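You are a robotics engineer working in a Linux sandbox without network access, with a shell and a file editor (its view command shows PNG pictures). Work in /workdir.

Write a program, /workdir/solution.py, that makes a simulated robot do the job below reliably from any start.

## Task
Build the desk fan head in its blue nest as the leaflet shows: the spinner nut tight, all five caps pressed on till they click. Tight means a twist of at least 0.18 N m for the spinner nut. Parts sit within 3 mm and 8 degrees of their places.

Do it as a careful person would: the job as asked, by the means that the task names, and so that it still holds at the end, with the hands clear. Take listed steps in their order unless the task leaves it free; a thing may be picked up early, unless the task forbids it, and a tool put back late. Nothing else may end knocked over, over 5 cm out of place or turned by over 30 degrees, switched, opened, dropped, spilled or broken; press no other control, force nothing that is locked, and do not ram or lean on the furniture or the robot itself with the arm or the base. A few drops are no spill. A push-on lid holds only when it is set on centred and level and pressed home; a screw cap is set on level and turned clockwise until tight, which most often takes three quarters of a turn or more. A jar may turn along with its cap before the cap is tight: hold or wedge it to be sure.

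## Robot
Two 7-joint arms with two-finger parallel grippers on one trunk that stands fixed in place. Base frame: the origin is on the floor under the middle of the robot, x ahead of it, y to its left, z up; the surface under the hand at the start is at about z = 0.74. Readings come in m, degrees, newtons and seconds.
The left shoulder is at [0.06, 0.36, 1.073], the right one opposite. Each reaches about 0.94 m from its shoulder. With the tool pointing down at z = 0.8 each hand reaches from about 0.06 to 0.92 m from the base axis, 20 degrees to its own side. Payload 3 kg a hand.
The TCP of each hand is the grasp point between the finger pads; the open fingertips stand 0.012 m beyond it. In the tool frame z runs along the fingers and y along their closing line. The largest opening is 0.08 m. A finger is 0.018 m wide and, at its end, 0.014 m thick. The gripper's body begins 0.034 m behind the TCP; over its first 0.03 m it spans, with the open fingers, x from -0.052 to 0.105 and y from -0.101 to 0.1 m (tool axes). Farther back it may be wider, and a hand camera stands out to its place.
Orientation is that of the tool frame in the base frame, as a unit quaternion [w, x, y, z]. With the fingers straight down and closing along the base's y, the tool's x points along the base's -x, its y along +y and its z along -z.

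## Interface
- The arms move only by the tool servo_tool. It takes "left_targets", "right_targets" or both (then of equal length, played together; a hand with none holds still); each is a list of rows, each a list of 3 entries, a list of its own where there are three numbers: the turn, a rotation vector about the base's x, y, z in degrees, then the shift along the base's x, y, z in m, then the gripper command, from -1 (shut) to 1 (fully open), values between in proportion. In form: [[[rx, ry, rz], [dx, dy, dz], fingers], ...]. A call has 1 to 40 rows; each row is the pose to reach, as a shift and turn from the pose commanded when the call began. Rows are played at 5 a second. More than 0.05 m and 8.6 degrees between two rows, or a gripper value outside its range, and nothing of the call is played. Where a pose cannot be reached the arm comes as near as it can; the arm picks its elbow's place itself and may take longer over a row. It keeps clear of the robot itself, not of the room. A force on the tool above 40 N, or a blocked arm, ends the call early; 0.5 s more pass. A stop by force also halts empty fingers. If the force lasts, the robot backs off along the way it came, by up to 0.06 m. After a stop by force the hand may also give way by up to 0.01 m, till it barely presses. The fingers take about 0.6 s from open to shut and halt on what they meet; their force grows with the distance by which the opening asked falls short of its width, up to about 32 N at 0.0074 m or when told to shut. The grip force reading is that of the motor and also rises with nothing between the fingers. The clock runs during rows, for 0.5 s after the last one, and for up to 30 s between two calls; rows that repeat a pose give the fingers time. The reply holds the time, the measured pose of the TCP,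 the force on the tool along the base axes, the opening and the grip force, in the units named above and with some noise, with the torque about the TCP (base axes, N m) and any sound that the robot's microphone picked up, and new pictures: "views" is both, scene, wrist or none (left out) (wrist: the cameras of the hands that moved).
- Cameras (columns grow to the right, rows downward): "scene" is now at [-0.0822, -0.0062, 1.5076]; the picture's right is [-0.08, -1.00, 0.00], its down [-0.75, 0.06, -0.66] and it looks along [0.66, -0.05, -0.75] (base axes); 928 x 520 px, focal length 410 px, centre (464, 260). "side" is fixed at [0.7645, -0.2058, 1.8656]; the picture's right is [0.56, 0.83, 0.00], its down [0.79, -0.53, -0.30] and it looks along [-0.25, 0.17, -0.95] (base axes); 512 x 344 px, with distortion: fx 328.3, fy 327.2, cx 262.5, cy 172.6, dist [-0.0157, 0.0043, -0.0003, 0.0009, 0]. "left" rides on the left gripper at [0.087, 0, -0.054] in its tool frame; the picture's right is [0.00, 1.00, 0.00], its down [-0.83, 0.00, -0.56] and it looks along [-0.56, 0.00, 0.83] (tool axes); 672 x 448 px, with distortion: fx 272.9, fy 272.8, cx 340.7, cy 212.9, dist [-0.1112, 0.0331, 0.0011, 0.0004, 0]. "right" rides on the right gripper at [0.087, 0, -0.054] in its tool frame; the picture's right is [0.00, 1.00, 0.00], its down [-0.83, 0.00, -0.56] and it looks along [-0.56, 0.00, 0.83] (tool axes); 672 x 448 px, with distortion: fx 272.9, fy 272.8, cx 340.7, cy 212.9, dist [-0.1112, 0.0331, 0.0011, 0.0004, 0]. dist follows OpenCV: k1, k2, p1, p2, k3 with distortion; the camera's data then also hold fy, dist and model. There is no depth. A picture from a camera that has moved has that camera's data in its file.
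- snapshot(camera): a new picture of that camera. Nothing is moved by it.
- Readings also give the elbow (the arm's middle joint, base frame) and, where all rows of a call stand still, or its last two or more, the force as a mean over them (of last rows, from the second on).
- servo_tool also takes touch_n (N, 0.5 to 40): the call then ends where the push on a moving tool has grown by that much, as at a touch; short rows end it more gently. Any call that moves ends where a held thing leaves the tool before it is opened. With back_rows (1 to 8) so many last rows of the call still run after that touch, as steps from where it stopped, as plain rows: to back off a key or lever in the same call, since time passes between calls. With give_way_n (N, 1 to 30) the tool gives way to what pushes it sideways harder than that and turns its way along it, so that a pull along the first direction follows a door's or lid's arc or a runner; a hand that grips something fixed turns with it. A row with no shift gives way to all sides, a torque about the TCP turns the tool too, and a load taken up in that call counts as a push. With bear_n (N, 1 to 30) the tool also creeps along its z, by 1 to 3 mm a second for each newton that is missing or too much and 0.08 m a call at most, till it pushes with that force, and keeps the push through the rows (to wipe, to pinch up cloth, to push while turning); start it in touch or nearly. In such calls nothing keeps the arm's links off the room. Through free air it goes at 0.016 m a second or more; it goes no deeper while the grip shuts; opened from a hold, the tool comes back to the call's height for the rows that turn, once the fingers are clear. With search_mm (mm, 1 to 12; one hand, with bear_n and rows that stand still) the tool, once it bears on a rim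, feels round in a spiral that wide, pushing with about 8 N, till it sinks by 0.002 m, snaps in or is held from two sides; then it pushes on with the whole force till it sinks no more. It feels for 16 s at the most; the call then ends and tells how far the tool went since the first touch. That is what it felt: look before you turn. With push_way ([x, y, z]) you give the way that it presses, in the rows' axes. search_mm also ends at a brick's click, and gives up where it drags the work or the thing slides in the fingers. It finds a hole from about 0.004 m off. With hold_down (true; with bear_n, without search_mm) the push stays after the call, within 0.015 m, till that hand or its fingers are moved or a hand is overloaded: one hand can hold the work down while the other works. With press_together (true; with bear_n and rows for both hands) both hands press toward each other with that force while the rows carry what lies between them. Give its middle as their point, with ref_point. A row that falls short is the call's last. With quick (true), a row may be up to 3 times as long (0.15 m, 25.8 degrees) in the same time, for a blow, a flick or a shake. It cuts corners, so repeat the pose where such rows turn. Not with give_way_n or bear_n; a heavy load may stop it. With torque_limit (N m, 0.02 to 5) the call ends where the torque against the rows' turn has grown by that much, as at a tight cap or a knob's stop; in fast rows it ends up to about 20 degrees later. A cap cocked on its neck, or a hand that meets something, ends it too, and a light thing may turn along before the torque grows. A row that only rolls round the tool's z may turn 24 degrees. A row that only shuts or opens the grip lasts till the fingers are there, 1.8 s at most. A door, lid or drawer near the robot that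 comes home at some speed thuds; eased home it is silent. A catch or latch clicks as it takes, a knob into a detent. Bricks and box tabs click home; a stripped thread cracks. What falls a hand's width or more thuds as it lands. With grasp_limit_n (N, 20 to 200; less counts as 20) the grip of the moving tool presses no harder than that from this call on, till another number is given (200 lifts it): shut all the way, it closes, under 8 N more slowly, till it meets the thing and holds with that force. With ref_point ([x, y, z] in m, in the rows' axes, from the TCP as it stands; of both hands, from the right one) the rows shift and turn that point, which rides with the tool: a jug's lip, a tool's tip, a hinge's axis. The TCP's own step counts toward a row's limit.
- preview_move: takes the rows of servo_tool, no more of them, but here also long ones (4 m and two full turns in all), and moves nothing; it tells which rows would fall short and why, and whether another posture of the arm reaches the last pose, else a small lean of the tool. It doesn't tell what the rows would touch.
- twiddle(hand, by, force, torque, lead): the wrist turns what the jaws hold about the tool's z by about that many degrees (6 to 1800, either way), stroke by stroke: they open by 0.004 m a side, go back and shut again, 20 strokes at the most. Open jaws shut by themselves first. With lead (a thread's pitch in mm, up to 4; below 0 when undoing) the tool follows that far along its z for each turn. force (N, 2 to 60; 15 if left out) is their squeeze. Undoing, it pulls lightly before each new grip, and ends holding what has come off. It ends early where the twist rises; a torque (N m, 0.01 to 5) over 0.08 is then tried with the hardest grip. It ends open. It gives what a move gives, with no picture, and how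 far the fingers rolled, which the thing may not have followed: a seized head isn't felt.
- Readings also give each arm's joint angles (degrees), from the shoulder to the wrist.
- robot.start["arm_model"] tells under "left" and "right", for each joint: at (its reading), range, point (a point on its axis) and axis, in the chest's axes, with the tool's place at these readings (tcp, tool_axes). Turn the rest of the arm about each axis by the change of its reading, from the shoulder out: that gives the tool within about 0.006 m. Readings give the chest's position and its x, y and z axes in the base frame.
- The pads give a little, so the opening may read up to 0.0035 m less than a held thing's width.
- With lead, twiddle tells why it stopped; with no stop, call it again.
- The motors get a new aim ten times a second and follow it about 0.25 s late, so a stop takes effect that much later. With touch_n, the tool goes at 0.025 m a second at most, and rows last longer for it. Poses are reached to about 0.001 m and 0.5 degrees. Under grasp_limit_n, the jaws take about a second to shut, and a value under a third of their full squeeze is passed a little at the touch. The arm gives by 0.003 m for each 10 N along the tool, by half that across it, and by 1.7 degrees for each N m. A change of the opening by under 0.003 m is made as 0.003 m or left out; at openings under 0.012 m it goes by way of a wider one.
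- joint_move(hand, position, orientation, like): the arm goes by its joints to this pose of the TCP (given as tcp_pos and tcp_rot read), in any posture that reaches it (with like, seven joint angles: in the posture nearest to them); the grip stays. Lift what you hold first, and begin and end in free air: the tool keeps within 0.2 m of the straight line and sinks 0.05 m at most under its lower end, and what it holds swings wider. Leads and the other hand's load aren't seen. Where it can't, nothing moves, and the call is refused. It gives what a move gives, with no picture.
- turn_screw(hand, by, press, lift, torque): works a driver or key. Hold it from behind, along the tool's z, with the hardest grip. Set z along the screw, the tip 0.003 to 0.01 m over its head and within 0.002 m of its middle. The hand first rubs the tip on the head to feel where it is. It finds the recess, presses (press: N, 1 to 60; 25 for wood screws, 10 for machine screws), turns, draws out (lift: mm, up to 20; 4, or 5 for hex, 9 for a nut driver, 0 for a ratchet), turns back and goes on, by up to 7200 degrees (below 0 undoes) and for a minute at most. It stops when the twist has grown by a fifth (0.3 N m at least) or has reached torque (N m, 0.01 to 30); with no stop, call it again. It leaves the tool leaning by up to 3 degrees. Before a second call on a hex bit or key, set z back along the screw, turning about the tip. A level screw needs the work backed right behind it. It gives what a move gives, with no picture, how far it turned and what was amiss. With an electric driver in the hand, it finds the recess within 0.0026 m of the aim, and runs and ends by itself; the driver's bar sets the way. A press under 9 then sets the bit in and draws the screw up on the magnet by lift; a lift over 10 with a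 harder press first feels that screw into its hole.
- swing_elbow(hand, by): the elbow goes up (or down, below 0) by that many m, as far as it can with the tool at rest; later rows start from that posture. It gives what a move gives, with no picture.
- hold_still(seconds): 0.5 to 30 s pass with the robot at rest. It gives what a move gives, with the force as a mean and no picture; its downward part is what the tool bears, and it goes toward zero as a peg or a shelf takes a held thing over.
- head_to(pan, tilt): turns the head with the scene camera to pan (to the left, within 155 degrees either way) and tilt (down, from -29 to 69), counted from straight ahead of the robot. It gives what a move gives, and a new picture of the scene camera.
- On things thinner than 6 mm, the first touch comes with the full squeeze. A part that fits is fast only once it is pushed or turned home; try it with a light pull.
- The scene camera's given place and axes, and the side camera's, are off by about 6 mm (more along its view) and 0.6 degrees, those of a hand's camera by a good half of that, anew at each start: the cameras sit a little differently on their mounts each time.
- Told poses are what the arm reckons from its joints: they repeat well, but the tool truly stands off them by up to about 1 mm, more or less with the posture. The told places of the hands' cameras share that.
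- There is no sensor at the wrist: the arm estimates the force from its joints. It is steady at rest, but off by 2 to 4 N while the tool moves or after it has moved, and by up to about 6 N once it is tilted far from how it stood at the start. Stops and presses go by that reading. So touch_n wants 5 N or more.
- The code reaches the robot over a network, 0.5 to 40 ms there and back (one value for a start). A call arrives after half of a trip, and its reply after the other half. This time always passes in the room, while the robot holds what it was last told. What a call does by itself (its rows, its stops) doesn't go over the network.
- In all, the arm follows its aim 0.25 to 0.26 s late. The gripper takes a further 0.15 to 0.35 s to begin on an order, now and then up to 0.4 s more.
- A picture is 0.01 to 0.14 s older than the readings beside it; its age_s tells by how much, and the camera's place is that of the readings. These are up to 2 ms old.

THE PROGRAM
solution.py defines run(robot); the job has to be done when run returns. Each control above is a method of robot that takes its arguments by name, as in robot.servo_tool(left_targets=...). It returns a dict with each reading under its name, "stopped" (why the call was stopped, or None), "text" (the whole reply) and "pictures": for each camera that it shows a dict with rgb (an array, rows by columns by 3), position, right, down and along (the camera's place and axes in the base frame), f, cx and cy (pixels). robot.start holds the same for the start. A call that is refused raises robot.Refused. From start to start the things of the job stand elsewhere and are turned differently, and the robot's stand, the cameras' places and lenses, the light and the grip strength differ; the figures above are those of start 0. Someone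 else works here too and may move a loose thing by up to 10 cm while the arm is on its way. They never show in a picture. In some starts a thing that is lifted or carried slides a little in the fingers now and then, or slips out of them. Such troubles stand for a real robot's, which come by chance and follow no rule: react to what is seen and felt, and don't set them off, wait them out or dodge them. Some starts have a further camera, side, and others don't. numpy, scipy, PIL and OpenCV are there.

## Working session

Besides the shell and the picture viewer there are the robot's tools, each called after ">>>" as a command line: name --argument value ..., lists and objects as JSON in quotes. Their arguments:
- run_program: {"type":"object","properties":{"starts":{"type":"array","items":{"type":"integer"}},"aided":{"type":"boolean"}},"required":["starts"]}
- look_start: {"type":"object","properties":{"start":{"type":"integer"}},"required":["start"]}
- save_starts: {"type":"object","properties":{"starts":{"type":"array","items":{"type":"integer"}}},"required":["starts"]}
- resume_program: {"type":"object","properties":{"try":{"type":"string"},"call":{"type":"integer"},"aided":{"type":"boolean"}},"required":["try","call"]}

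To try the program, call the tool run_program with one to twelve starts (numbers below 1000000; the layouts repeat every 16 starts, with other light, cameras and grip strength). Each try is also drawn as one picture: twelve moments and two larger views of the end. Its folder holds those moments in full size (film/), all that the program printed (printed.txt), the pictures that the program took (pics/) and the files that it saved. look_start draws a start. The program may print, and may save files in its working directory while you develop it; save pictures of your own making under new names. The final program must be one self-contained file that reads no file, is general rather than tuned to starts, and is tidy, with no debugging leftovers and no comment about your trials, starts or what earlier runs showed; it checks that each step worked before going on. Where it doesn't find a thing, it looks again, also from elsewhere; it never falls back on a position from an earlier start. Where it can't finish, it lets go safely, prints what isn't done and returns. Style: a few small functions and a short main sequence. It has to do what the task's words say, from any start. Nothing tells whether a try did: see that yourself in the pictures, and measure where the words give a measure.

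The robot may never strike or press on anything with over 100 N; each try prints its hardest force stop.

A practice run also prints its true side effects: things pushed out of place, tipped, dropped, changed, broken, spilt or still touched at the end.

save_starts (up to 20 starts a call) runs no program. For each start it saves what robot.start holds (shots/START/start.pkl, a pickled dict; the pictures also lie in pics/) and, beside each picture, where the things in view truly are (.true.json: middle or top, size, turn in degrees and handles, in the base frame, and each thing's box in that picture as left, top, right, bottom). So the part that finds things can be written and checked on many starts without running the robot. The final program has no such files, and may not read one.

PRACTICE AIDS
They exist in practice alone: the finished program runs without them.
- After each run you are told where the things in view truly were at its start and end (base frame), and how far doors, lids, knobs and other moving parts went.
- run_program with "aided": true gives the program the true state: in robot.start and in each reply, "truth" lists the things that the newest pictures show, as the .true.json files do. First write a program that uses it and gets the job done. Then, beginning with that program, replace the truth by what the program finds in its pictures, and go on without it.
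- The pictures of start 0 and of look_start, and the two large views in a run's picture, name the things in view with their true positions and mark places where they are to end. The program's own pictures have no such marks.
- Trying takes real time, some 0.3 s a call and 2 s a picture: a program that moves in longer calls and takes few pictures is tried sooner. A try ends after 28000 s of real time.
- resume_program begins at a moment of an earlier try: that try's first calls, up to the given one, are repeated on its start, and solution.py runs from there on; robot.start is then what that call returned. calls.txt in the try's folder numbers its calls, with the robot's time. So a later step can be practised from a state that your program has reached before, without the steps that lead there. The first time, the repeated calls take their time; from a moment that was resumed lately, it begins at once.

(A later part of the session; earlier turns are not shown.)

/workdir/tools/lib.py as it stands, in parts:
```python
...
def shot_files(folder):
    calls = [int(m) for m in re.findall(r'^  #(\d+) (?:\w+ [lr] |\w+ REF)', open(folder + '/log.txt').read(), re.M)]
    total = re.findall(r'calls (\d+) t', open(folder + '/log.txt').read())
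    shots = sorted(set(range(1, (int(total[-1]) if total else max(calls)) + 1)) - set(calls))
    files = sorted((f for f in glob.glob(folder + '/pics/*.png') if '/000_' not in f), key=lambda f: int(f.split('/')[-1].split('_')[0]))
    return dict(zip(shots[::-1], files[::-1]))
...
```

>>> run_program --starts '[112,113,114,115,116,117,118,119,120,121,122,123]'

```text
start 112: the program ran to its end; ended at 1700 s after 953 calls; force stops 0; side effects: none; picture: runs/066_start112/film.png
truly, at the start (base frame, m): spacer ring middle [0.434, -0.072, 0.744], turned -28.0 degrees; impeller hub middle [0.46, -0.312, 0.746], turned 11.0 degrees; fan blade middle [0.483, 0.357, 0.752], turned -51.0 degrees; fan blade middle [0.471, 0.265, 0.769], turned 0.0 degrees; fan blade middle [0.471, 0.215, 0.769], turned 0.0 degrees; fan blade middle [0.471, 0.165, 0.769], turned 0.0 degrees; fan blade middle [0.471, 0.115, 0.769], turned 0.0 degrees; fan blade middle [0.512, -0.211, 0.748], turned 132.0 degrees; clamp disc middle [0.484, -0.549, 0.744], turned -75.0 degrees; rim ring middle [0.705, 0.139, 0.755], turned -102.0 degrees; wire front guard middle [0.685, -0.282, 0.759], turned 89.0 degrees; spinner nut middle [0.468, -0.382, 0.748], turned -65.0 degrees; stud cap middle [0.548, 0.099, 0.747], turned -74.0 degrees; stud cap middle [0.404, -0.192, 0.747], turned 44.0 degrees; stud cap middle [0.484, -0.1, 0.747], turned 122.0 degrees; stud cap middle [0.56, -0.311, 0.747], turned 62.0 degrees
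truly, at the end (base frame, m): impeller hub middle [0.605, -0.07, 0.813], turned -91.0 degrees; fan blade middle [0.605, -0.027, 0.826], turned 89.0 degrees; fan blade middle [0.568, -0.048, 0.826], turned 149.0 degrees; fan blade middle [0.642, -0.092, 0.826], turned -31.0 degrees; fan blade middle [0.604, -0.113, 0.826], turned -91.0 degrees; fan blade middle [0.643, -0.049, 0.826], turned 29.0 degrees; fan blade middle [0.567, -0.091, 0.826], turned -151.0 degrees; clamp disc middle [0.605, -0.07, 0.837], turned -133.0 degrees; rim ring middle [0.605, -0.07, 0.829], turned 179.0 degrees; wire front guard middle [0.605, -0.071, 0.863], turned 179.0 degrees; spinner nut middle [0.605, -0.07, 0.85], turned -113.0 degrees; stud cap middle [0.54, -0.134, 0.855], turned -169.0 degrees; stud cap middle [0.668, -0.135, 0.855], turned -144.0 degrees; stud cap middle [0.542, -0.006, 0.855], turned 74.0 degrees; stud cap middle [0.67, -0.007, 0.855], turned -178.0 degrees; centre cap middle [0.605, -0.071, 0.882], turned 31.0 degrees
the fingers did not get hold of the blade
the fan head is built

start 113: the program ran to its end; ended at 2969 s after 1681 calls; force stops 0; side effects: none; picture: runs/066_start113/film.png
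truly, at the start (base frame, m): spacer ring middle [0.635, -0.235, 0.744], turned 126.0 degrees; impeller hub middle [0.752, -0.407, 0.746], turned 137.0 degrees; fan blade middle [0.621, 0.215, 0.769], turned 0.0 degrees; fan blade middle [0.715, 0.306, 0.748], turned -159.0 degrees; fan blade middle [0.546, -0.054, 0.746], turned 115.0 degrees; fan blade middle [0.685, 0.11, 0.748], turned -69.0 degrees; fan blade middle [0.705, 0.213, 0.748], turned 178.0 degrees; fan blade middle [0.745, -0.039, 0.748], turned -66.0 degrees; clamp disc middle [0.815, -0.603, 0.744], turned 159.0 degrees; rim ring middle [0.86, 0.105, 0.755], turned -93.0 degrees; wire front guard middle [0.909, -0.371, 0.759], turned -94.0 degrees; spinner nut middle [0.654, -0.66, 0.748], turned -158.0 degrees; stud cap middle [0.64, -0.15, 0.747], turned -42.0 degrees; stud cap middle [0.887, -0.171, 0.747], turned -71.0 degrees; stud cap middle [0.587, -0.178, 0.747], turned -46.0 degrees; stud cap middle [0.581, -0.363, 0.747], turned -15.0 degrees
truly, at the end (base frame, m): spacer ring middle [0.755, -0.17, 0.802], turned 105.0 degrees; impeller hub middle [0.755, -0.17, 0.813], turned -29.0 degrees; fan blade middle [0.754, -0.127, 0.826], turned 91.0 degrees; fan blade middle [0.793, -0.191, 0.826], turned -29.0 degrees; fan blade middle [0.717, -0.15, 0.826], turned 152.0 degrees; fan blade middle [0.792, -0.148, 0.826], turned 31.0 degrees; fan blade middle [0.717, -0.192, 0.826], turned -149.0 degrees; fan blade middle [0.755, -0.214, 0.826], turned -89.0 degrees; clamp disc middle [0.755, -0.171, 0.837], turned 142.0 degrees; rim ring middle [0.755, -0.17, 0.829], turned -90.0 degrees; wire front guard middle [0.755, -0.17, 0.863], turned 90.0 degrees; spinner nut middle [0.755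, -0.17, 0.85], turned 148.0 degrees; stud cap middle [0.819, -0.106, 0.855], turned -148.0 degrees; stud cap middle [0.691, -0.234, 0.855], turned 29.0 degrees; stud cap middle [0.691, -0.106, 0.855], turned -79.0 degrees; centre cap middle [0.755, -0.17, 0.882], turned 52.0 degrees
the back has slipped out of the fingers
the spacer is not where it was
the spacer has slipped out of the fingers
the fingers did not get hold of the blade
the fingers did not get hold of the blade
the guard does not go in
the fan head is built

start 114: the program ran to its end; ended at 1763 s after 999 calls; force stops 0; side effects: none; picture: runs/066_start114/film.png
truly, at the start (base frame, m): spacer ring middle [0.556, -0.15, 0.744], turned -115.0 degrees; impeller hub middle [0.597, -0.374, 0.746], turned 89.0 degrees; fan blade middle [0.626, 0.227, 0.752], turned -164.0 degrees; fan blade middle [0.571, 0.165, 0.769], turned 0.0 degrees; fan blade middle [0.532, 0.312, 0.748], turned -102.0 degrees; fan blade middle [0.646, 0.167, 0.748], turned 71.0 degrees; fan blade middle [0.563, -0.318, 0.748], turned 180.0 degrees; fan blade middle [0.571, -0.035, 0.769], turned 0.0 degrees; clamp disc middle [0.735, -0.545, 0.744], turned 107.0 degrees; rim ring middle [0.781, 0.077, 0.755], turned 93.0 degrees; wire front guard middle [0.784, -0.376, 0.759], turned 92.0 degrees; spinner nut middle [0.507, -0.006, 0.748], turned -59.0 degrees; stud cap middle [0.636, -0.303, 0.747], turned 43.0 degrees; stud cap middle [0.523, -0.197, 0.747], turned -140.0 degrees; stud cap middle [0.56, -0.455, 0.747], turned -122.0 degrees; stud cap middle [0.574, -0.105, 0.747], turned 33.0 degrees
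truly, at the end (base frame, m): spacer ring middle [0.705, -0.171, 0.802], turned -116.0 degrees; impeller hub middle [0.705, -0.17, 0.813], turned 29.0 degrees; fan blade middle [0.703, -0.214, 0.826], turned -92.0 degrees; fan blade middle [0.742, -0.193, 0.826], turned -32.0 degrees; fan blade middle [0.743, -0.149, 0.826], turned 29.0 degrees; fan blade middle [0.668, -0.148, 0.826], turned 149.0 degrees; fan blade middle [0.667, -0.191, 0.826], turned -151.0 degrees; fan blade middle [0.706, -0.127, 0.826], turned 89.0 degrees; clamp disc middle [0.705, -0.17, 0.837], turned -80.0 degrees; rim ring middle [0.706, -0.17, 0.829], turned -89.0 degrees; wire front guard middle [0.706, -0.169, 0.863], turned -89.0 degrees; spinner nut middle [0.705, -0.17, 0.85], turned -173.0 degrees; stud cap middle [0.64, -0.107, 0.855], turned 131.0 degrees; stud cap middle [0.77, -0.233, 0.855], turned -48.0 degrees; stud cap middle [0.642, -0.235, 0.855], turned -59.0 degrees; stud cap middle [0.768, -0.105, 0.855], turned 108.0 degrees
the fan head is built

start 115: the program ran to its end; ended at 2237 s after 1283 calls; force stops 0; side effects: none; picture: runs/066_start115/film.png
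truly, at the start (base frame, m): spacer ring middle [0.444, -0.475, 0.744], turned 142.0 degrees; impeller hub middle [0.469, -0.392, 0.746], turned -30.0 degrees; fan blade middle [0.453, 0.27, 0.75], turned -144.0 degrees; fan blade middle [0.419, -0.062, 0.748], turned 109.0 degrees; fan blade middle [0.471, 0.116, 0.769], turned 0.0 degrees; fan blade middle [0.471, 0.066, 0.769], turned 0.0 degrees; fan blade middle [0.657, 0.252, 0.748], turned 58.0 degrees; fan blade middle [0.468, -0.22, 0.748], turned -95.0 degrees; clamp disc middle [0.512, -0.538, 0.744], turned -172.0 degrees; rim ring middle [0.697, 0.04, 0.755], turned 170.0 degrees; wire front guard middle [0.714, -0.394, 0.759], turned -101.0 degrees; spinner nut middle [0.565, -0.402, 0.748], turned 70.0 degrees; stud cap middle [0.53, 0.088, 0.747], turned -50.0 degrees; stud cap middle [0.586, -0.335, 0.747], turned 172.0 degrees; stud cap middle [0.762, -0.194, 0.747], turned 176.0 degrees; stud cap middle [0.456, -0.525, 0.747], turned 94.0 degrees
truly, at the end (base frame, m): spacer ring middle [0.604, -0.17, 0.802], turned 147.0 degrees; impeller hub middle [0.605, -0.17, 0.813], turned -86.0 degrees; fan blade middle [0.64, -0.146, 0.826], turned 35.0 degrees; fan blade middle [0.566, -0.151, 0.826], turned 154.0 degrees; fan blade middle [0.601, -0.127, 0.826], turned 94.0 degrees; fan blade middle [0.644, -0.189, 0.826], turned -26.0 degrees; fan blade middle [0.569, -0.194, 0.826], turned -146.0 degrees; fan blade middle [0.608, -0.213, 0.826], turned -86.0 degrees; clamp disc middle [0.605, -0.17, 0.837], turned 127.0 degrees; rim ring middle [0.605, -0.17, 0.829], turned -89.0 degrees; wire front guard middle [0.605, -0.17, 0.863], turned 90.0 degrees; spinner nut middle [0.605, -0.17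, 0.85], turned 85.0 degrees; stud cap middle [0.669, -0.106, 0.855], turned -20.0 degrees; stud cap middle [0.669, -0.234, 0.855], turned -115.0 degrees; stud cap middle [0.541, -0.106, 0.855], turned -21.0 degrees; stud cap middle [0.541, -0.234, 0.855], turned 80.0 degrees
the hub is not where it was
the blade has slipped out of the fingers
the fingers did not get hold of the blade
the fingers did not get hold of the blade
the fan head is built

start 116: the program ran to its end; ended at 2175 s after 1238 calls; force stops 0; side effects: none; picture: runs/066_start116/film.png
truly, at the start (base frame, m): spacer ring middle [0.597, 0.057, 0.744], turned -155.0 degrees; impeller hub middle [0.592, -0.527, 0.746], turned -142.0 degrees; fan blade middle [0.515, 0.304, 0.751], turned -117.0 degrees; fan blade middle [0.654, 0.359, 0.748], turned -118.0 degrees; fan blade middle [0.466, -0.092, 0.748], turned -95.0 degrees; fan blade middle [0.483, 0.455, 0.748], turned -44.0 degrees; fan blade middle [0.463, 0.129, 0.76], turned 95.0 degrees; fan blade middle [0.608, 0.066, 0.751], turned -37.0 degrees; clamp disc middle [0.418, -0.197, 0.744], turned 66.0 degrees; rim ring middle [0.674, 0.193, 0.755], turned -88.0 degrees; wire front guard middle [0.812, -0.359, 0.759], turned 94.0 degrees; spinner nut middle [0.451, -0.334, 0.748], turned 70.0 degrees; stud cap middle [0.671, -0.193, 0.747], turned -121.0 degrees; stud cap middle [0.49, -0.154, 0.747], turned 18.0 degrees; stud cap middle [0.527, -0.246, 0.747], turned 165.0 degrees; stud cap middle [0.522, -0.206, 0.747], turned -14.0 degrees
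truly, at the end (base frame, m): spacer ring middle [0.605, -0.07, 0.802], turned 101.0 degrees; impeller hub middle [0.605, -0.07, 0.813], turned 150.0 degrees; fan blade middle [0.643, -0.048, 0.826], turned 31.0 degrees; fan blade middle [0.643, -0.091, 0.826], turned -30.0 degrees; fan blade middle [0.606, -0.113, 0.826], turned -89.0 degrees; fan blade middle [0.568, -0.092, 0.826], turned -149.0 degrees; fan blade middle [0.568, -0.048, 0.826], turned 150.0 degrees; fan blade middle [0.605, -0.026, 0.826], turned 90.0 degrees; clamp disc middle [0.606, -0.07, 0.837], turned 17.0 degrees; rim ring middle [0.605, -0.069, 0.829], turned -179.0 degrees; wire front guard middle [0.605, -0.069, 0.863], turned -179.0 degrees; spinner nut middle [0.605, -0.07, 0.85], turned 104.0 degrees; stud cap middle [0.542, -0.134, 0.855], turned -15.0 degrees; stud cap middle [0.669, -0.005, 0.855], turned -14.0 degrees; stud cap middle [0.67, -0.133, 0.855], turned -151.0 degrees; stud cap middle [0.541, -0.006, 0.855], turned 33.0 degrees
the fan head is built

start 117: the program ran to its end; ended at 2481 s after 1487 calls; force stops 0; side effects: none; picture: runs/066_start117/film.png
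truly, at the start (base frame, m): spacer ring middle [0.831, -0.278, 0.744], turned -15.0 degrees; impeller hub middle [0.615, -0.323, 0.746], turned -101.0 degrees; fan blade middle [0.713, 0.325, 0.748], turned -96.0 degrees; fan blade middle [0.726, 0.031, 0.748], turned -56.0 degrees; fan blade middle [0.833, 0.021, 0.748], turned 12.0 degrees; fan blade middle [0.553, 0.018, 0.748], turned -83.0 degrees; fan blade middle [0.621, 0.066, 0.769], turned 0.0 degrees; fan blade middle [0.697, -0.299, 0.748], turned 99.0 degrees; clamp disc middle [0.621, -0.608, 0.744], turned 169.0 degrees; rim ring middle [0.789, 0.183, 0.755], turned -178.0 degrees; wire front guard middle [0.837, -0.491, 0.759], turned 42.0 degrees; spinner nut middle [0.879, -0.104, 0.748], turned -83.0 degrees; stud cap middle [0.605, -0.165, 0.747], turned 158.0 degrees; stud cap middle [0.596, -0.253, 0.747], turned -45.0 degrees; stud cap middle [0.561, -0.165, 0.747], turned 2.0 degrees; stud cap middle [0.714, -0.244, 0.747], turned 114.0 degrees
truly, at the end (base frame, m): spacer ring middle [0.755, -0.12, 0.802], turned 75.0 degrees; impeller hub middle [0.755, -0.12, 0.813], turned 149.0 degrees; fan blade middle [0.792, -0.141, 0.826], turned -30.0 degrees; fan blade middle [0.755, -0.163, 0.826], turned -90.0 degrees; fan blade middle [0.755, -0.076, 0.826], turned 90.0 degrees; fan blade middle [0.718, -0.098, 0.826], turned 150.0 degrees; fan blade middle [0.793, -0.098, 0.826], turned 30.0 degrees; fan blade middle [0.718, -0.141, 0.826], turned -150.0 degrees; clamp disc middle [0.755, -0.12, 0.837], turned 41.0 degrees; rim ring middle [0.756, -0.119, 0.829], turned 180.0 degrees; wire front guard middle [0.755, -0.12, 0.863], turned 90.0 degrees; spinner nut middle [0.755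, -0.12, 0.85], turned 171.0 degrees; stud cap middle [0.691, -0.056, 0.855], turned -58.0 degrees; stud cap middle [0.691, -0.184, 0.855], turned 31.0 degrees; centre cap middle [0.755, -0.12, 0.882], turned 66.0 degrees
the fan head is built

start 118: the program ran to its end; ended at 2063 s after 1149 calls; force stops 0; side effects: none; picture: runs/066_start118/film.png
truly, at the start (base frame, m): spacer ring middle [0.798, 0.057, 0.744], turned 112.0 degrees; impeller hub middle [0.474, -0.122, 0.746], turned -5.0 degrees; fan blade middle [0.472, 0.348, 0.754], turned -103.0 degrees; fan blade middle [0.538, 0.284, 0.757], turned -37.0 degrees; fan blade middle [0.513, 0.488, 0.748], turned 117.0 degrees; fan blade middle [0.521, 0.215, 0.769], turned 0.0 degrees; fan blade middle [0.521, 0.165, 0.769], turned 0.0 degrees; fan blade middle [0.506, 0.082, 0.75], turned -10.0 degrees; clamp disc middle [0.519, -0.327, 0.744], turned -114.0 degrees; rim ring middle [0.747, 0.298, 0.755], turned 78.0 degrees; wire front guard middle [0.741, -0.304, 0.759], turned -82.0 degrees; spinner nut middle [0.768, -0.146, 0.748], turned -153.0 degrees; stud cap middle [0.549, -0.132, 0.747], turned 48.0 degrees; stud cap middle [0.587, -0.314, 0.747], turned -123.0 degrees; stud cap middle [0.453, 0.176, 0.747], turned -8.0 degrees; stud cap middle [0.676, -0.182, 0.747], turned -44.0 degrees
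truly, at the end (base frame, m): spacer ring middle [0.655, -0.02, 0.802], turned -96.0 degrees; impeller hub middle [0.655, -0.02, 0.813], turned -30.0 degrees; fan blade middle [0.693, -0.042, 0.826], turned -30.0 degrees; fan blade middle [0.618, -0.042, 0.826], turned -150.0 degrees; fan blade middle [0.654, -0.063, 0.826], turned -90.0 degrees; fan blade middle [0.692, 0.002, 0.826], turned 30.0 degrees; fan blade middle [0.618, 0.002, 0.826], turned 150.0 degrees; fan blade middle [0.655, 0.024, 0.826], turned 90.0 degrees; clamp disc middle [0.655, -0.02, 0.837], turned 90.0 degrees; rim ring middle [0.655, -0.02, 0.829], turned 0.0 degrees; wire front guard middle [0.655, -0.02, 0.863], turned 0.0 degrees; spinner nut middle [0.655, -0.02, 0.85], turned 158.0 degrees; stud cap middle [0.591, -0.084, 0.855], turned 74.0 degrees; stud cap middle [0.719, -0.084, 0.855], turned -94.0 degrees; stud cap middle [0.591, 0.044, 0.855], turned -23.0 degrees; stud cap middle [0.719, 0.044, 0.855], turned -59.0 degrees
the fingers did not get hold of the blade
the fingers did not get hold of the blade
the fan head is built

start 119: the program ran to its end; ended at 2021 s after 1157 calls; force stops 0; side effects: none; picture: runs/066_start119/film.png
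truly, at the start (base frame, m): spacer ring middle [0.485, -0.063, 0.744], turned -121.0 degrees; impeller hub middle [0.515, -0.494, 0.746], turned 0.0 degrees; fan blade middle [0.539, 0.315, 0.748], turned -25.0 degrees; fan blade middle [0.495, 0.459, 0.748], turned 51.0 degrees; fan blade middle [0.4, 0.032, 0.748], turned 108.0 degrees; fan blade middle [0.471, 0.165, 0.769], turned 0.0 degrees; fan blade middle [0.57, 0.099, 0.748], turned -130.0 degrees; fan blade middle [0.78, -0.079, 0.748], turned -134.0 degrees; clamp disc middle [0.503, -0.294, 0.744], turned 98.0 degrees; rim ring middle [0.698, 0.244, 0.755], turned 90.0 degrees; wire front guard middle [0.715, -0.394, 0.759], turned 61.0 degrees; spinner nut middle [0.814, -0.175, 0.748], turned -164.0 degrees; stud cap middle [0.668, -0.21, 0.747], turned 157.0 degrees; stud cap middle [0.473, -0.386, 0.747], turned -4.0 degrees; stud cap middle [0.762, -0.133, 0.747], turned -142.0 degrees; stud cap middle [0.496, -0.237, 0.747], turned -93.0 degrees
truly, at the end (base frame, m): spacer ring middle [0.605, -0.07, 0.802], turned 45.0 degrees; impeller hub middle [0.605, -0.07, 0.813], turned 30.0 degrees; fan blade middle [0.567, -0.092, 0.826], turned -150.0 degrees; fan blade middle [0.642, -0.091, 0.826], turned -30.0 degrees; fan blade middle [0.605, -0.113, 0.826], turned -90.0 degrees; fan blade middle [0.642, -0.048, 0.826], turned 30.0 degrees; fan blade middle [0.567, -0.048, 0.826], turned 150.0 degrees; fan blade middle [0.605, -0.026, 0.826], turned 90.0 degrees; clamp disc middle [0.604, -0.07, 0.837], turned -46.0 degrees; rim ring middle [0.605, -0.07, 0.829], turned 0.0 degrees; wire front guard middle [0.605, -0.07, 0.863], turned 0.0 degrees; spinner nut middle [0.605, -0.07,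 0.85], turned -87.0 degrees; stud cap middle [0.541, -0.006, 0.855], turned 14.0 degrees; stud cap middle [0.541, -0.134, 0.855], turned 41.0 degrees; stud cap middle [0.669, -0.134, 0.855], turned 36.0 degrees; stud cap middle [0.669, -0.006, 0.855], turned 17.0 degrees
the centre cap is not where it was
the fan head is built

start 120: the program ran to its end; ended at 1890 s after 1081 calls; force stops 0; side effects: none; picture: runs/066_start120/film.png
truly, at the start (base frame, m): spacer ring middle [0.443, -0.329, 0.744], turned 170.0 degrees; impeller hub middle [0.515, -0.556, 0.746], turned 169.0 degrees; fan blade middle [0.495, 0.29, 0.756], turned -16.0 degrees; fan blade middle [0.483, 0.416, 0.748], turned -54.0 degrees; fan blade middle [0.618, 0.346, 0.748], turned -147.0 degrees; fan blade middle [0.632, 0.296, 0.748], turned -7.0 degrees; fan blade middle [0.465, -0.13, 0.748], turned -15.0 degrees; fan blade middle [0.472, 0.065, 0.769], turned 0.0 degrees; clamp disc middle [0.625, -0.225, 0.744], turned 150.0 degrees; rim ring middle [0.662, 0.138, 0.755], turned 20.0 degrees; wire front guard middle [0.686, -0.399, 0.759], turned -174.0 degrees; spinner nut middle [0.779, -0.22, 0.748], turned 177.0 degrees; stud cap middle [0.45, -0.054, 0.747], turned 45.0 degrees; stud cap middle [0.477, -0.286, 0.747], turned -114.0 degrees; stud cap middle [0.526, 0.14, 0.747], turned -129.0 degrees; stud cap middle [0.513, -0.341, 0.747], turned 17.0 degrees
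truly, at the end (base frame, m): spacer ring middle [0.605, -0.07, 0.802], turned 35.0 degrees; impeller hub middle [0.605, -0.07, 0.813], turned -149.0 degrees; fan blade middle [0.606, -0.113, 0.826], turned -89.0 degrees; fan blade middle [0.643, -0.048, 0.826], turned 31.0 degrees; fan blade middle [0.605, -0.026, 0.826], turned 91.0 degrees; fan blade middle [0.568, -0.092, 0.826], turned -149.0 degrees; fan blade middle [0.568, -0.049, 0.826], turned 151.0 degrees; fan blade middle [0.643, -0.091, 0.826], turned -29.0 degrees; clamp disc middle [0.605, -0.07, 0.837], turned 45.0 degrees; rim ring middle [0.605, -0.07, 0.829], turned 1.0 degrees; wire front guard middle [0.605, -0.07, 0.863], turned -179.0 degrees; spinner nut middle [0.605, -0.07, 0.85], turned -137.0 degrees; stud cap middle [0.67, -0.133, 0.855], turned -150.0 degrees; stud cap middle [0.542, -0.135, 0.855], turned -128.0 degrees; stud cap middle [0.668, -0.005, 0.855], turned 113.0 degrees; stud cap middle [0.54, -0.007, 0.855], turned 151.0 degrees
the guard has slipped out of the fingers
the fan head is built

start 121: the program ran to its end; ended at 2051 s after 1179 calls; force stops 0; side effects: none; picture: runs/066_start121/film.png
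truly, at the start (base frame, m): spacer ring middle [0.583, -0.256, 0.744], turned 87.0 degrees; impeller hub middle [0.548, -0.319, 0.746], turned -20.0 degrees; fan blade middle [0.537, 0.507, 0.748], turned -112.0 degrees; fan blade middle [0.521, 0.315, 0.769], turned 0.0 degrees; fan blade middle [0.462, 0.223, 0.749], turned -94.0 degrees; fan blade middle [0.799, 0.092, 0.748], turned -128.0 degrees; fan blade middle [0.573, 0.161, 0.751], turned -133.0 degrees; fan blade middle [0.497, -0.026, 0.748], turned -3.0 degrees; clamp disc middle [0.735, -0.487, 0.744], turned 7.0 degrees; rim ring middle [0.729, 0.32, 0.755], turned -111.0 degrees; wire front guard middle [0.716, -0.296, 0.759], turned -78.0 degrees; spinner nut middle [0.679, 0.126, 0.748], turned -130.0 degrees; stud cap middle [0.515, -0.088, 0.747], turned 74.0 degrees; stud cap middle [0.568, -0.188, 0.747], turned -15.0 degrees; stud cap middle [0.58, -0.141, 0.747], turned 73.0 degrees; stud cap middle [0.474, -0.415, 0.747], turned -73.0 degrees
truly, at the end (base frame, m): spacer ring middle [0.655, -0.02, 0.802], turned 148.0 degrees; impeller hub middle [0.655, -0.02, 0.813], turned 149.0 degrees; fan blade middle [0.656, 0.023, 0.826], turned 89.0 degrees; fan blade middle [0.693, -0.042, 0.826], turned -31.0 degrees; fan blade middle [0.694, 0.001, 0.826], turned 29.0 degrees; fan blade middle [0.655, -0.063, 0.826], turned -91.0 degrees; fan blade middle [0.618, 0.002, 0.826], turned 149.0 degrees; fan blade middle [0.618, -0.041, 0.826], turned -151.0 degrees; clamp disc middle [0.655, -0.02, 0.837], turned -127.0 degrees; rim ring middle [0.656, -0.02, 0.829], turned -90.0 degrees; wire front guard middle [0.656, -0.02, 0.863], turned 180.0 degrees; spinner nut middle [0.655,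 -0.02, 0.85], turned 149.0 degrees; stud cap middle [0.719, -0.085, 0.855], turned -160.0 degrees; stud cap middle [0.72, 0.043, 0.855], turned -76.0 degrees; stud cap middle [0.592, 0.044, 0.855], turned 162.0 degrees; stud cap middle [0.591, -0.084, 0.855], turned -15.0 degrees
the blade is caught on something
the blade has slipped out of the fingers
the fan head is built

start 122: the program ran to its end; ended at 2155 s after 1206 calls; force stops 0; side effects: none; picture: runs/066_start122/film.png
truly, at the start (base frame, m): spacer ring middle [0.793, -0.048, 0.744], turned -33.0 degrees; impeller hub middle [0.738, -0.511, 0.746], turned -85.0 degrees; fan blade middle [0.522, 0.315, 0.769], turned 0.0 degrees; fan blade middle [0.644, 0.063, 0.748], turned -17.0 degrees; fan blade middle [0.521, 0.215, 0.769], turned 0.0 degrees; fan blade middle [0.613, 0.356, 0.748], turned -62.0 degrees; fan blade middle [0.504, 0.385, 0.748], turned -3.0 degrees; fan blade middle [0.522, 0.065, 0.769], turned 0.0 degrees; clamp disc middle [0.553, -0.406, 0.744], turned -170.0 degrees; rim ring middle [0.728, 0.207, 0.755], turned -87.0 degrees; wire front guard middle [0.724, -0.345, 0.759], turned -83.0 degrees; spinner nut middle [0.478, -0.515, 0.748], turned 171.0 degrees; stud cap middle [0.598, 0.214, 0.747], turned 106.0 degrees; stud cap middle [0.506, -0.337, 0.747], turned 94.0 degrees; stud cap middle [0.758, 0.044, 0.747], turned -140.0 degrees; stud cap middle [0.568, -0.491, 0.747], turned -168.0 degrees
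truly, at the end (base frame, m): spacer ring middle [0.656, -0.07, 0.802], turned -157.0 degrees; impeller hub middle [0.656, -0.07, 0.813], turned -151.0 degrees; fan blade middle [0.655, -0.114, 0.826], turned -91.0 degrees; fan blade middle [0.656, -0.027, 0.826], turned 89.0 degrees; fan blade middle [0.619, -0.047, 0.826], turned 149.0 degrees; fan blade middle [0.693, -0.092, 0.826], turned -31.0 degrees; fan blade middle [0.618, -0.092, 0.826], turned -151.0 degrees; fan blade middle [0.693, -0.049, 0.826], turned 29.0 degrees; clamp disc middle [0.656, -0.07, 0.837], turned 160.0 degrees; rim ring middle [0.656, -0.07, 0.829], turned 180.0 degrees; wire front guard middle [0.656, -0.07, 0.863], turned 0.0 degrees; spinner nut middle [0.655, -0.07, 0.85], turned 109.0 degrees; stud cap middle [0.591, -0.134, 0.855], turned 90.0 degrees; stud cap middle [0.719, -0.135, 0.855], turned -137.0 degrees; stud cap middle [0.592, -0.006, 0.855], turned 137.0 degrees; stud cap middle [0.72, -0.007, 0.855], turned -121.0 degrees
the spacer has slipped out of the fingers
the blade has slipped out of the fingers
the ring does not go in
the fan head is built

start 123: the program ran to its end; ended at 1960 s after 1111 calls; force stops 0; side effects: none; picture: runs/066_start123/film.png
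truly, at the start (base frame, m): spacer ring middle [0.447, -0.516, 0.744], turned -80.0 degrees; impeller hub middle [0.439, -0.321, 0.746], turned 50.0 degrees; fan blade middle [0.421, 0.265, 0.769], turned 0.0 degrees; fan blade middle [0.421, 0.215, 0.769], turned 0.0 degrees; fan blade middle [0.497, 0.239, 0.748], turned -96.0 degrees; fan blade middle [0.399, 0.4, 0.748], turned 76.0 degrees; fan blade middle [0.446, 0.085, 0.756], turned 154.0 degrees; fan blade middle [0.61, 0.316, 0.748], turned 136.0 degrees; clamp disc middle [0.422, -0.591, 0.744], turned -110.0 degrees; rim ring middle [0.639, 0.138, 0.755], turned -85.0 degrees; wire front guard middle [0.652, -0.419, 0.759], turned 114.0 degrees; spinner nut middle [0.444, -0.429, 0.748], turned 123.0 degrees; stud cap middle [0.708, -0.19, 0.747], turned -176.0 degrees; stud cap middle [0.383, -0.077, 0.747], turned -70.0 degrees; stud cap middle [0.495, -0.422, 0.747], turned -38.0 degrees; stud cap middle [0.445, -0.122, 0.747], turned 141.0 degrees
truly, at the end (base frame, m): spacer ring middle [0.555, -0.12, 0.802], turned -63.0 degrees; impeller hub middle [0.555, -0.12, 0.813], turned -29.0 degrees; fan blade middle [0.592, -0.098, 0.826], turned 31.0 degrees; fan blade middle [0.517, -0.099, 0.826], turned 151.0 degrees; fan blade middle [0.555, -0.164, 0.826], turned -90.0 degrees; fan blade middle [0.592, -0.141, 0.826], turned -30.0 degrees; fan blade middle [0.518, -0.142, 0.826], turned -149.0 degrees; fan blade middle [0.554, -0.077, 0.826], turned 91.0 degrees; clamp disc middle [0.555, -0.12, 0.837], turned -102.0 degrees; rim ring middle [0.556, -0.12, 0.829], turned -179.0 degrees; wire front guard middle [0.556, -0.12, 0.863], turned -89.0 degrees; spinner nut middle [0.555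, -0.12, 0.85], turned 15.0 degrees; stud cap middle [0.618, -0.055, 0.855], turned 94.0 degrees; stud cap middle [0.492, -0.185, 0.855], turned -162.0 degrees; stud cap middle [0.49, -0.057, 0.855], turned -66.0 degrees; stud cap middle [0.62, -0.183, 0.855], turned -7.0 degrees
the fingers did not get hold of the blade
the fan head is built
```

```bash
cd /workdir && cp solution.py tmp/solution_066.py && ls runs/066_start117 runs/066_start117/film && ls runs/066_start117/pics | tail -8 && tail -15 runs/066_start117/calls.txt | cut -c1-260
```

```text
runs/066_start117:
calls.txt
film
film.png
pics
printed.txt
solution.py

runs/066_start117/film:
00_0s.png
01_49s.png
02_121s.png
03_231s.png
04_373s.png
05_574s.png
06_829s.png
07_1023s.png
08_1259s.png
09_1667s.png
10_2050s.png
11_2481s.png
981_right.json
981_right.png
984_right.json
984_right.png
986_right.json
986_right.png
996_right.json
996_right.png
1473 2461.0 s servo_tool
1474 2461.9 s servo_tool
1475 2462.6 s servo_tool
1476 2464.8 s servo_tool
1477 2466.1 s servo_tool
1478 2468.0 s servo_tool
1479 2469.5 s servo_tool
1480 2469.5 s snapshot
1481 2470.9 s servo_tool
1482 2473.0 s servo_tool
1483 2474.3 s servo_tool
1484 2475.2 s servo_tool
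1485 2476.1 s servo_tool
1486 2477.8 s servo_tool
1487 2481.0 s joint_move
```

View /workdir/runs/066_start117/film.png

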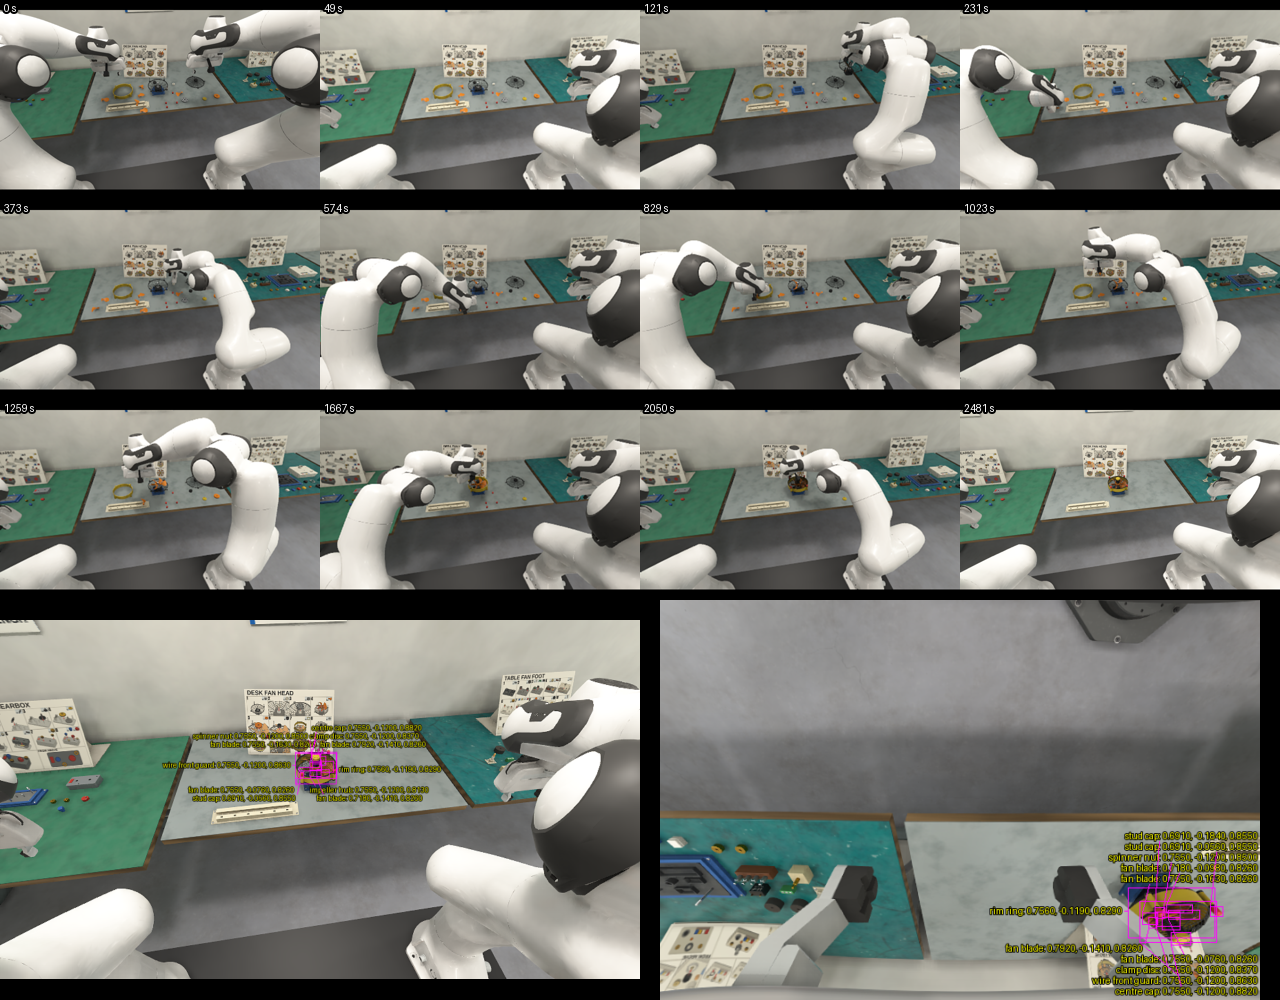

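```bash
cd /workdir && cat > tmp/last.py <<'E'
import glob, json, re, cv2, numpy as np
nests={112:(.605,-.07),113:(.755,-.17),114:(.705,-.17),115:(.605,-.17),116:(.605,-.07),117:(.755,-.12),118:(.655,-.02),119:(.605,-.07),120:(.605,-.07),121:(.655,-.02),122:(.655,-.07),123:(.555,-.12)}
tiles=[];ends=[]
for s in nests:
    d=f'runs/066_start{s}'
    fs=sorted(glob.glob(d+'/pics/*.png'),key=lambda f:int(re.search(r'/(\d+)_[a-z]+\.png',f).group(1)))
    im=cv2.imread(fs[-1]); cv2.putText(im,f'{s} {fs[-1].split("/")[-1]}',(8,24),0,0.7,(0,255,255),2)
    tiles.append(im)
    e=cv2.imread(sorted(glob.glob(d+'/film/*.png'))[-1]); ends.append(e); print(s,fs[-1],e.shape)
for k in range(2):
    t=tiles[6*k:6*k+6]
    cv2.imwrite(f'tmp/last{k}.png',np.vstack([np.hstack(t[i:i+2]) for i in (0,2,4)]))
E
python tmp/last.py; sed -n 1855,2034p solution.py
```

```text
112 runs/066_start112/pics/1007_right.png (400, 640, 3)
113 runs/066_start113/pics/1743_right.png (400, 640, 3)
114 runs/066_start114/pics/1054_right.png (400, 640, 3)
115 runs/066_start115/pics/1344_right.png (400, 640, 3)
116 runs/066_start116/pics/1296_right.png (400, 640, 3)
117 runs/066_start117/pics/1549_right.png (400, 640, 3)
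118 runs/066_start118/pics/1207_right.png (400, 640, 3)
119 runs/066_start119/pics/1215_right.png (400, 640, 3)
120 runs/066_start120/pics/1137_right.png (400, 640, 3)
121 runs/066_start121/pics/1237_right.png (400, 640, 3)
122 runs/066_start122/pics/1263_right.png (400, 640, 3)
123 runs/066_start123/pics/1169_right.png (400, 640, 3)
    expect(short < 3.5 * MM, f"the {kind} does not go in")


def pressing_pose(cap, attitude):
    """The shut fingers' tips on a cap. Leaning ones would cock it toward the hand, so they press on its far rim."""
    tip = np.array([np.clip(-60 * attitude[2, 0], -11.5, 11.5), 0, 11.5]) * MM
    return shift(*carry(cap.frame, (0, 0, CLOUDS[cap.kind][:, 2].max())) - carry(attitude, tip)) @ attitude


def press_home(bench, arm, cap):
    """Presses a cap that stands on its seat, squarely if the arm can, harder and harder until it snaps home."""
    hover = arm.aim
    arm.open(0, 5)
    tool = pressing_pose(cap, downward(heading(hover) + 180))
    if not passable(bench, arm, hover, shift(z=10 * MM) @ tool, arm.joints):
        tool = pressing_pose(cap, hover)
    arm.line(shift(z=15 * MM) @ tool, 0.03, rest=1)
    if lower(arm, shift(z=-4 * MM) @ tool, 0.015, 6) > 0.5 * MM:
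        for force in (15, 22, 28, 30):
            arm.play([arm.aim] * 8, bear_n=force, push_way=[0, 0, -1])
            if arm.snapped:
                break
    arm.line(shift(z=22 * MM) @ arm.aim, 0.05, rest=1)
    arm.aim = arm.tool
    arm.open(PARTS[cap.kind].width * MM + 5 * MM)
    arm.line(hover, 0.03, rest=1)


def tighten(arm):
    """Turns the nut down its thread until it is tight."""
    for _ in range(8):
        arm.call(arm.robot.twiddle, hand=arm.side, by=720, force=30, torque=0.3, lead=1.25)
        if "rose to the torque asked for" in arm.text:
            return True
    return False


def find_seated(bench, arm, thing, seat):
    """The thing that the hand has just left on this seat, as it is seen to sit there."""
    for again in (False, True):
        views = look_round(bench, arm) if again else [arm.look()]
        frame, agreement = fit_seated(thing.at(seat), views, bench.things())
        if agreement > 0.45 and sits(frame, seat):
            break
    expect(agreement > 0.3 or thing.members, f"the {thing.kind} is not on its seat")
    return thing.at(frame)


def sits(frame, seat):
    distance, angle = apart(frame, seat)
    return distance < 2.8 * MM and angle < 7.6


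def set_in(bench, arm, goal):
    """Puts the part in the hand into one of the goal's seats and makes it fast; unless it then sits there, it stays loose."""
    kind, arm.snapped = arm.load.kind, False
    seat = line_up(bench, arm, goal)
    sink(arm, seat, goal.drop)
    fast = kind != "nut" or tighten(arm)
    thing = find_seated(bench, arm, let_go(arm), seat)
    if kind.endswith("cap"):
        press_home(bench, arm, thing)
        fast, thing = arm.snapped, find_seated(bench, arm, thing, seat)
    if fast and sits(thing.frame, seat) and goal.base.kind != "rack":
        bench.fan += thing.at(seat).parts()
    else:
        bench.loose.append(thing)


# ---------------------------------------------------------------- the job

def move(bench, way, grips, goal):
    """Takes a thing and puts it into the goal, or aside, unless a close look shows that it cannot be taken like that."""
    close_up(bench, way)
    if way := best_way(bench, way.thing, grips(way.thing), goal, like=way):
        take(bench, way)
        if goal:
            set_in(bench, way.arm, goal)
        else:
            put_down(bench, way.arm)


def lift_out(bench):
    """Takes the fan, as far as it is built, out of its nest and stands it on the bench."""
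    bench.lifted = joined(bench.fan)
    bench.fan, bench.loose = [], bench.loose + [bench.lifted]
    move(bench, *choose(bench, clearing_moves(bench, [bench.lifted]), "back"))


def buried(bench):
    """Whether the part that is wanted next, if it is on the bench at all, lies under the fan."""
    kind = missing(bench)[0]
    wanted = [thing for thing in bench.loose if thing.kind == kind]
    return kind in SMALL_PARTS and all(not thing.on_fan() and apart(thing.frame, bench.fan[0].frame)[0] < 0.13 for thing in wanted)


def clear_surroundings(bench):
    """Moves aside what the fan would put out of reach; where even the bare back is in the way, it is lifted out for that."""
    for _ in range(10):
        things = stranded(bench) if len(bench.fan) < 2 else []
        if not things:
            return
        ways = [best_way(bench, thing, any_grips(thing)) for thing in things]
        if bench.fan and not all(way and way.cost < AWKWARD for way in ways):
            lift_out(bench)
        else:
            move(bench, *choose(bench, clearing_moves(bench, things), things[0].kind))


def missing(bench):
    return [kind for kind, count in COUNTS.items() for _ in range(count - len(bench.built(kind)))]


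def count_in(bench, kind):
    """Takes a part of this kind as built if it has fallen right into its seat and needs no fastening."""
    goal = fan_goal(bench, kind)
    for thing, seat in itertools.product(bench.loose, goal.base.frame @ goal.seats):
        if thing.kind == kind and not kind.endswith(("nut", "cap")) and sits(thing.frame, seat):
            bench.loose.remove(thing)
            bench.fan += thing.at(seat).parts()
            return


def empty_hands(bench):
    """Puts down what the hands hold and opens them wide, so that no part stays hanging between the fingers."""
    for arm in bench.arms:
        if arm.load:
            put_down(bench, arm)
        arm.open(arm.opening)
        rise(bench, arm)
        arm.open(WIDE)


def stand_back(bench):
    empty_hands(bench)
    for arm in bench.arms:
        park(bench, arm)


def get_ready(bench):
    stand_back(bench)
    for arm in bench.arms:
        calibrate(bench, arm)


def build(bench):
    """Goes on with the job from however things are."""
    empty_hands(bench)
    survey(bench)
    count_in(bench, missing(bench)[0])
    if bench.setbacks % 5 == 2 and buried(bench):
        lift_out(bench)
        survey(bench)
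    clear_surroundings(bench)
    moves = 0
    while wanted := missing(bench):
        expect(moves < 10, f"no {wanted[0]} gets onto the fan")
        move(bench, *choose(bench, building_moves(bench, wanted[0]), wanted[0]))
        moves += 1
        if len(bench.fan) > bench.progress:
            bench.progress, bench.setbacks, moves = len(bench.fan), 0, 0


def persist(bench, step, tries):
    """Carries out a step, starting it over after each trouble, until so many tries in a row have got no further."""
    bench.setbacks = 0
    while bench.setbacks < tries:
        try:
            return step(bench)
        except Failed as trouble:
            print(trouble)
            bench.setbacks += 1


def run(robot):
    bench = Bench(robot)
    persist(bench, get_ready, 3)
    persist(bench, build, 14)
    persist(bench, stand_back, 5)
    print("not done: " + ", ".join(missing(bench)) if missing(bench) else "the fan head is built")
```

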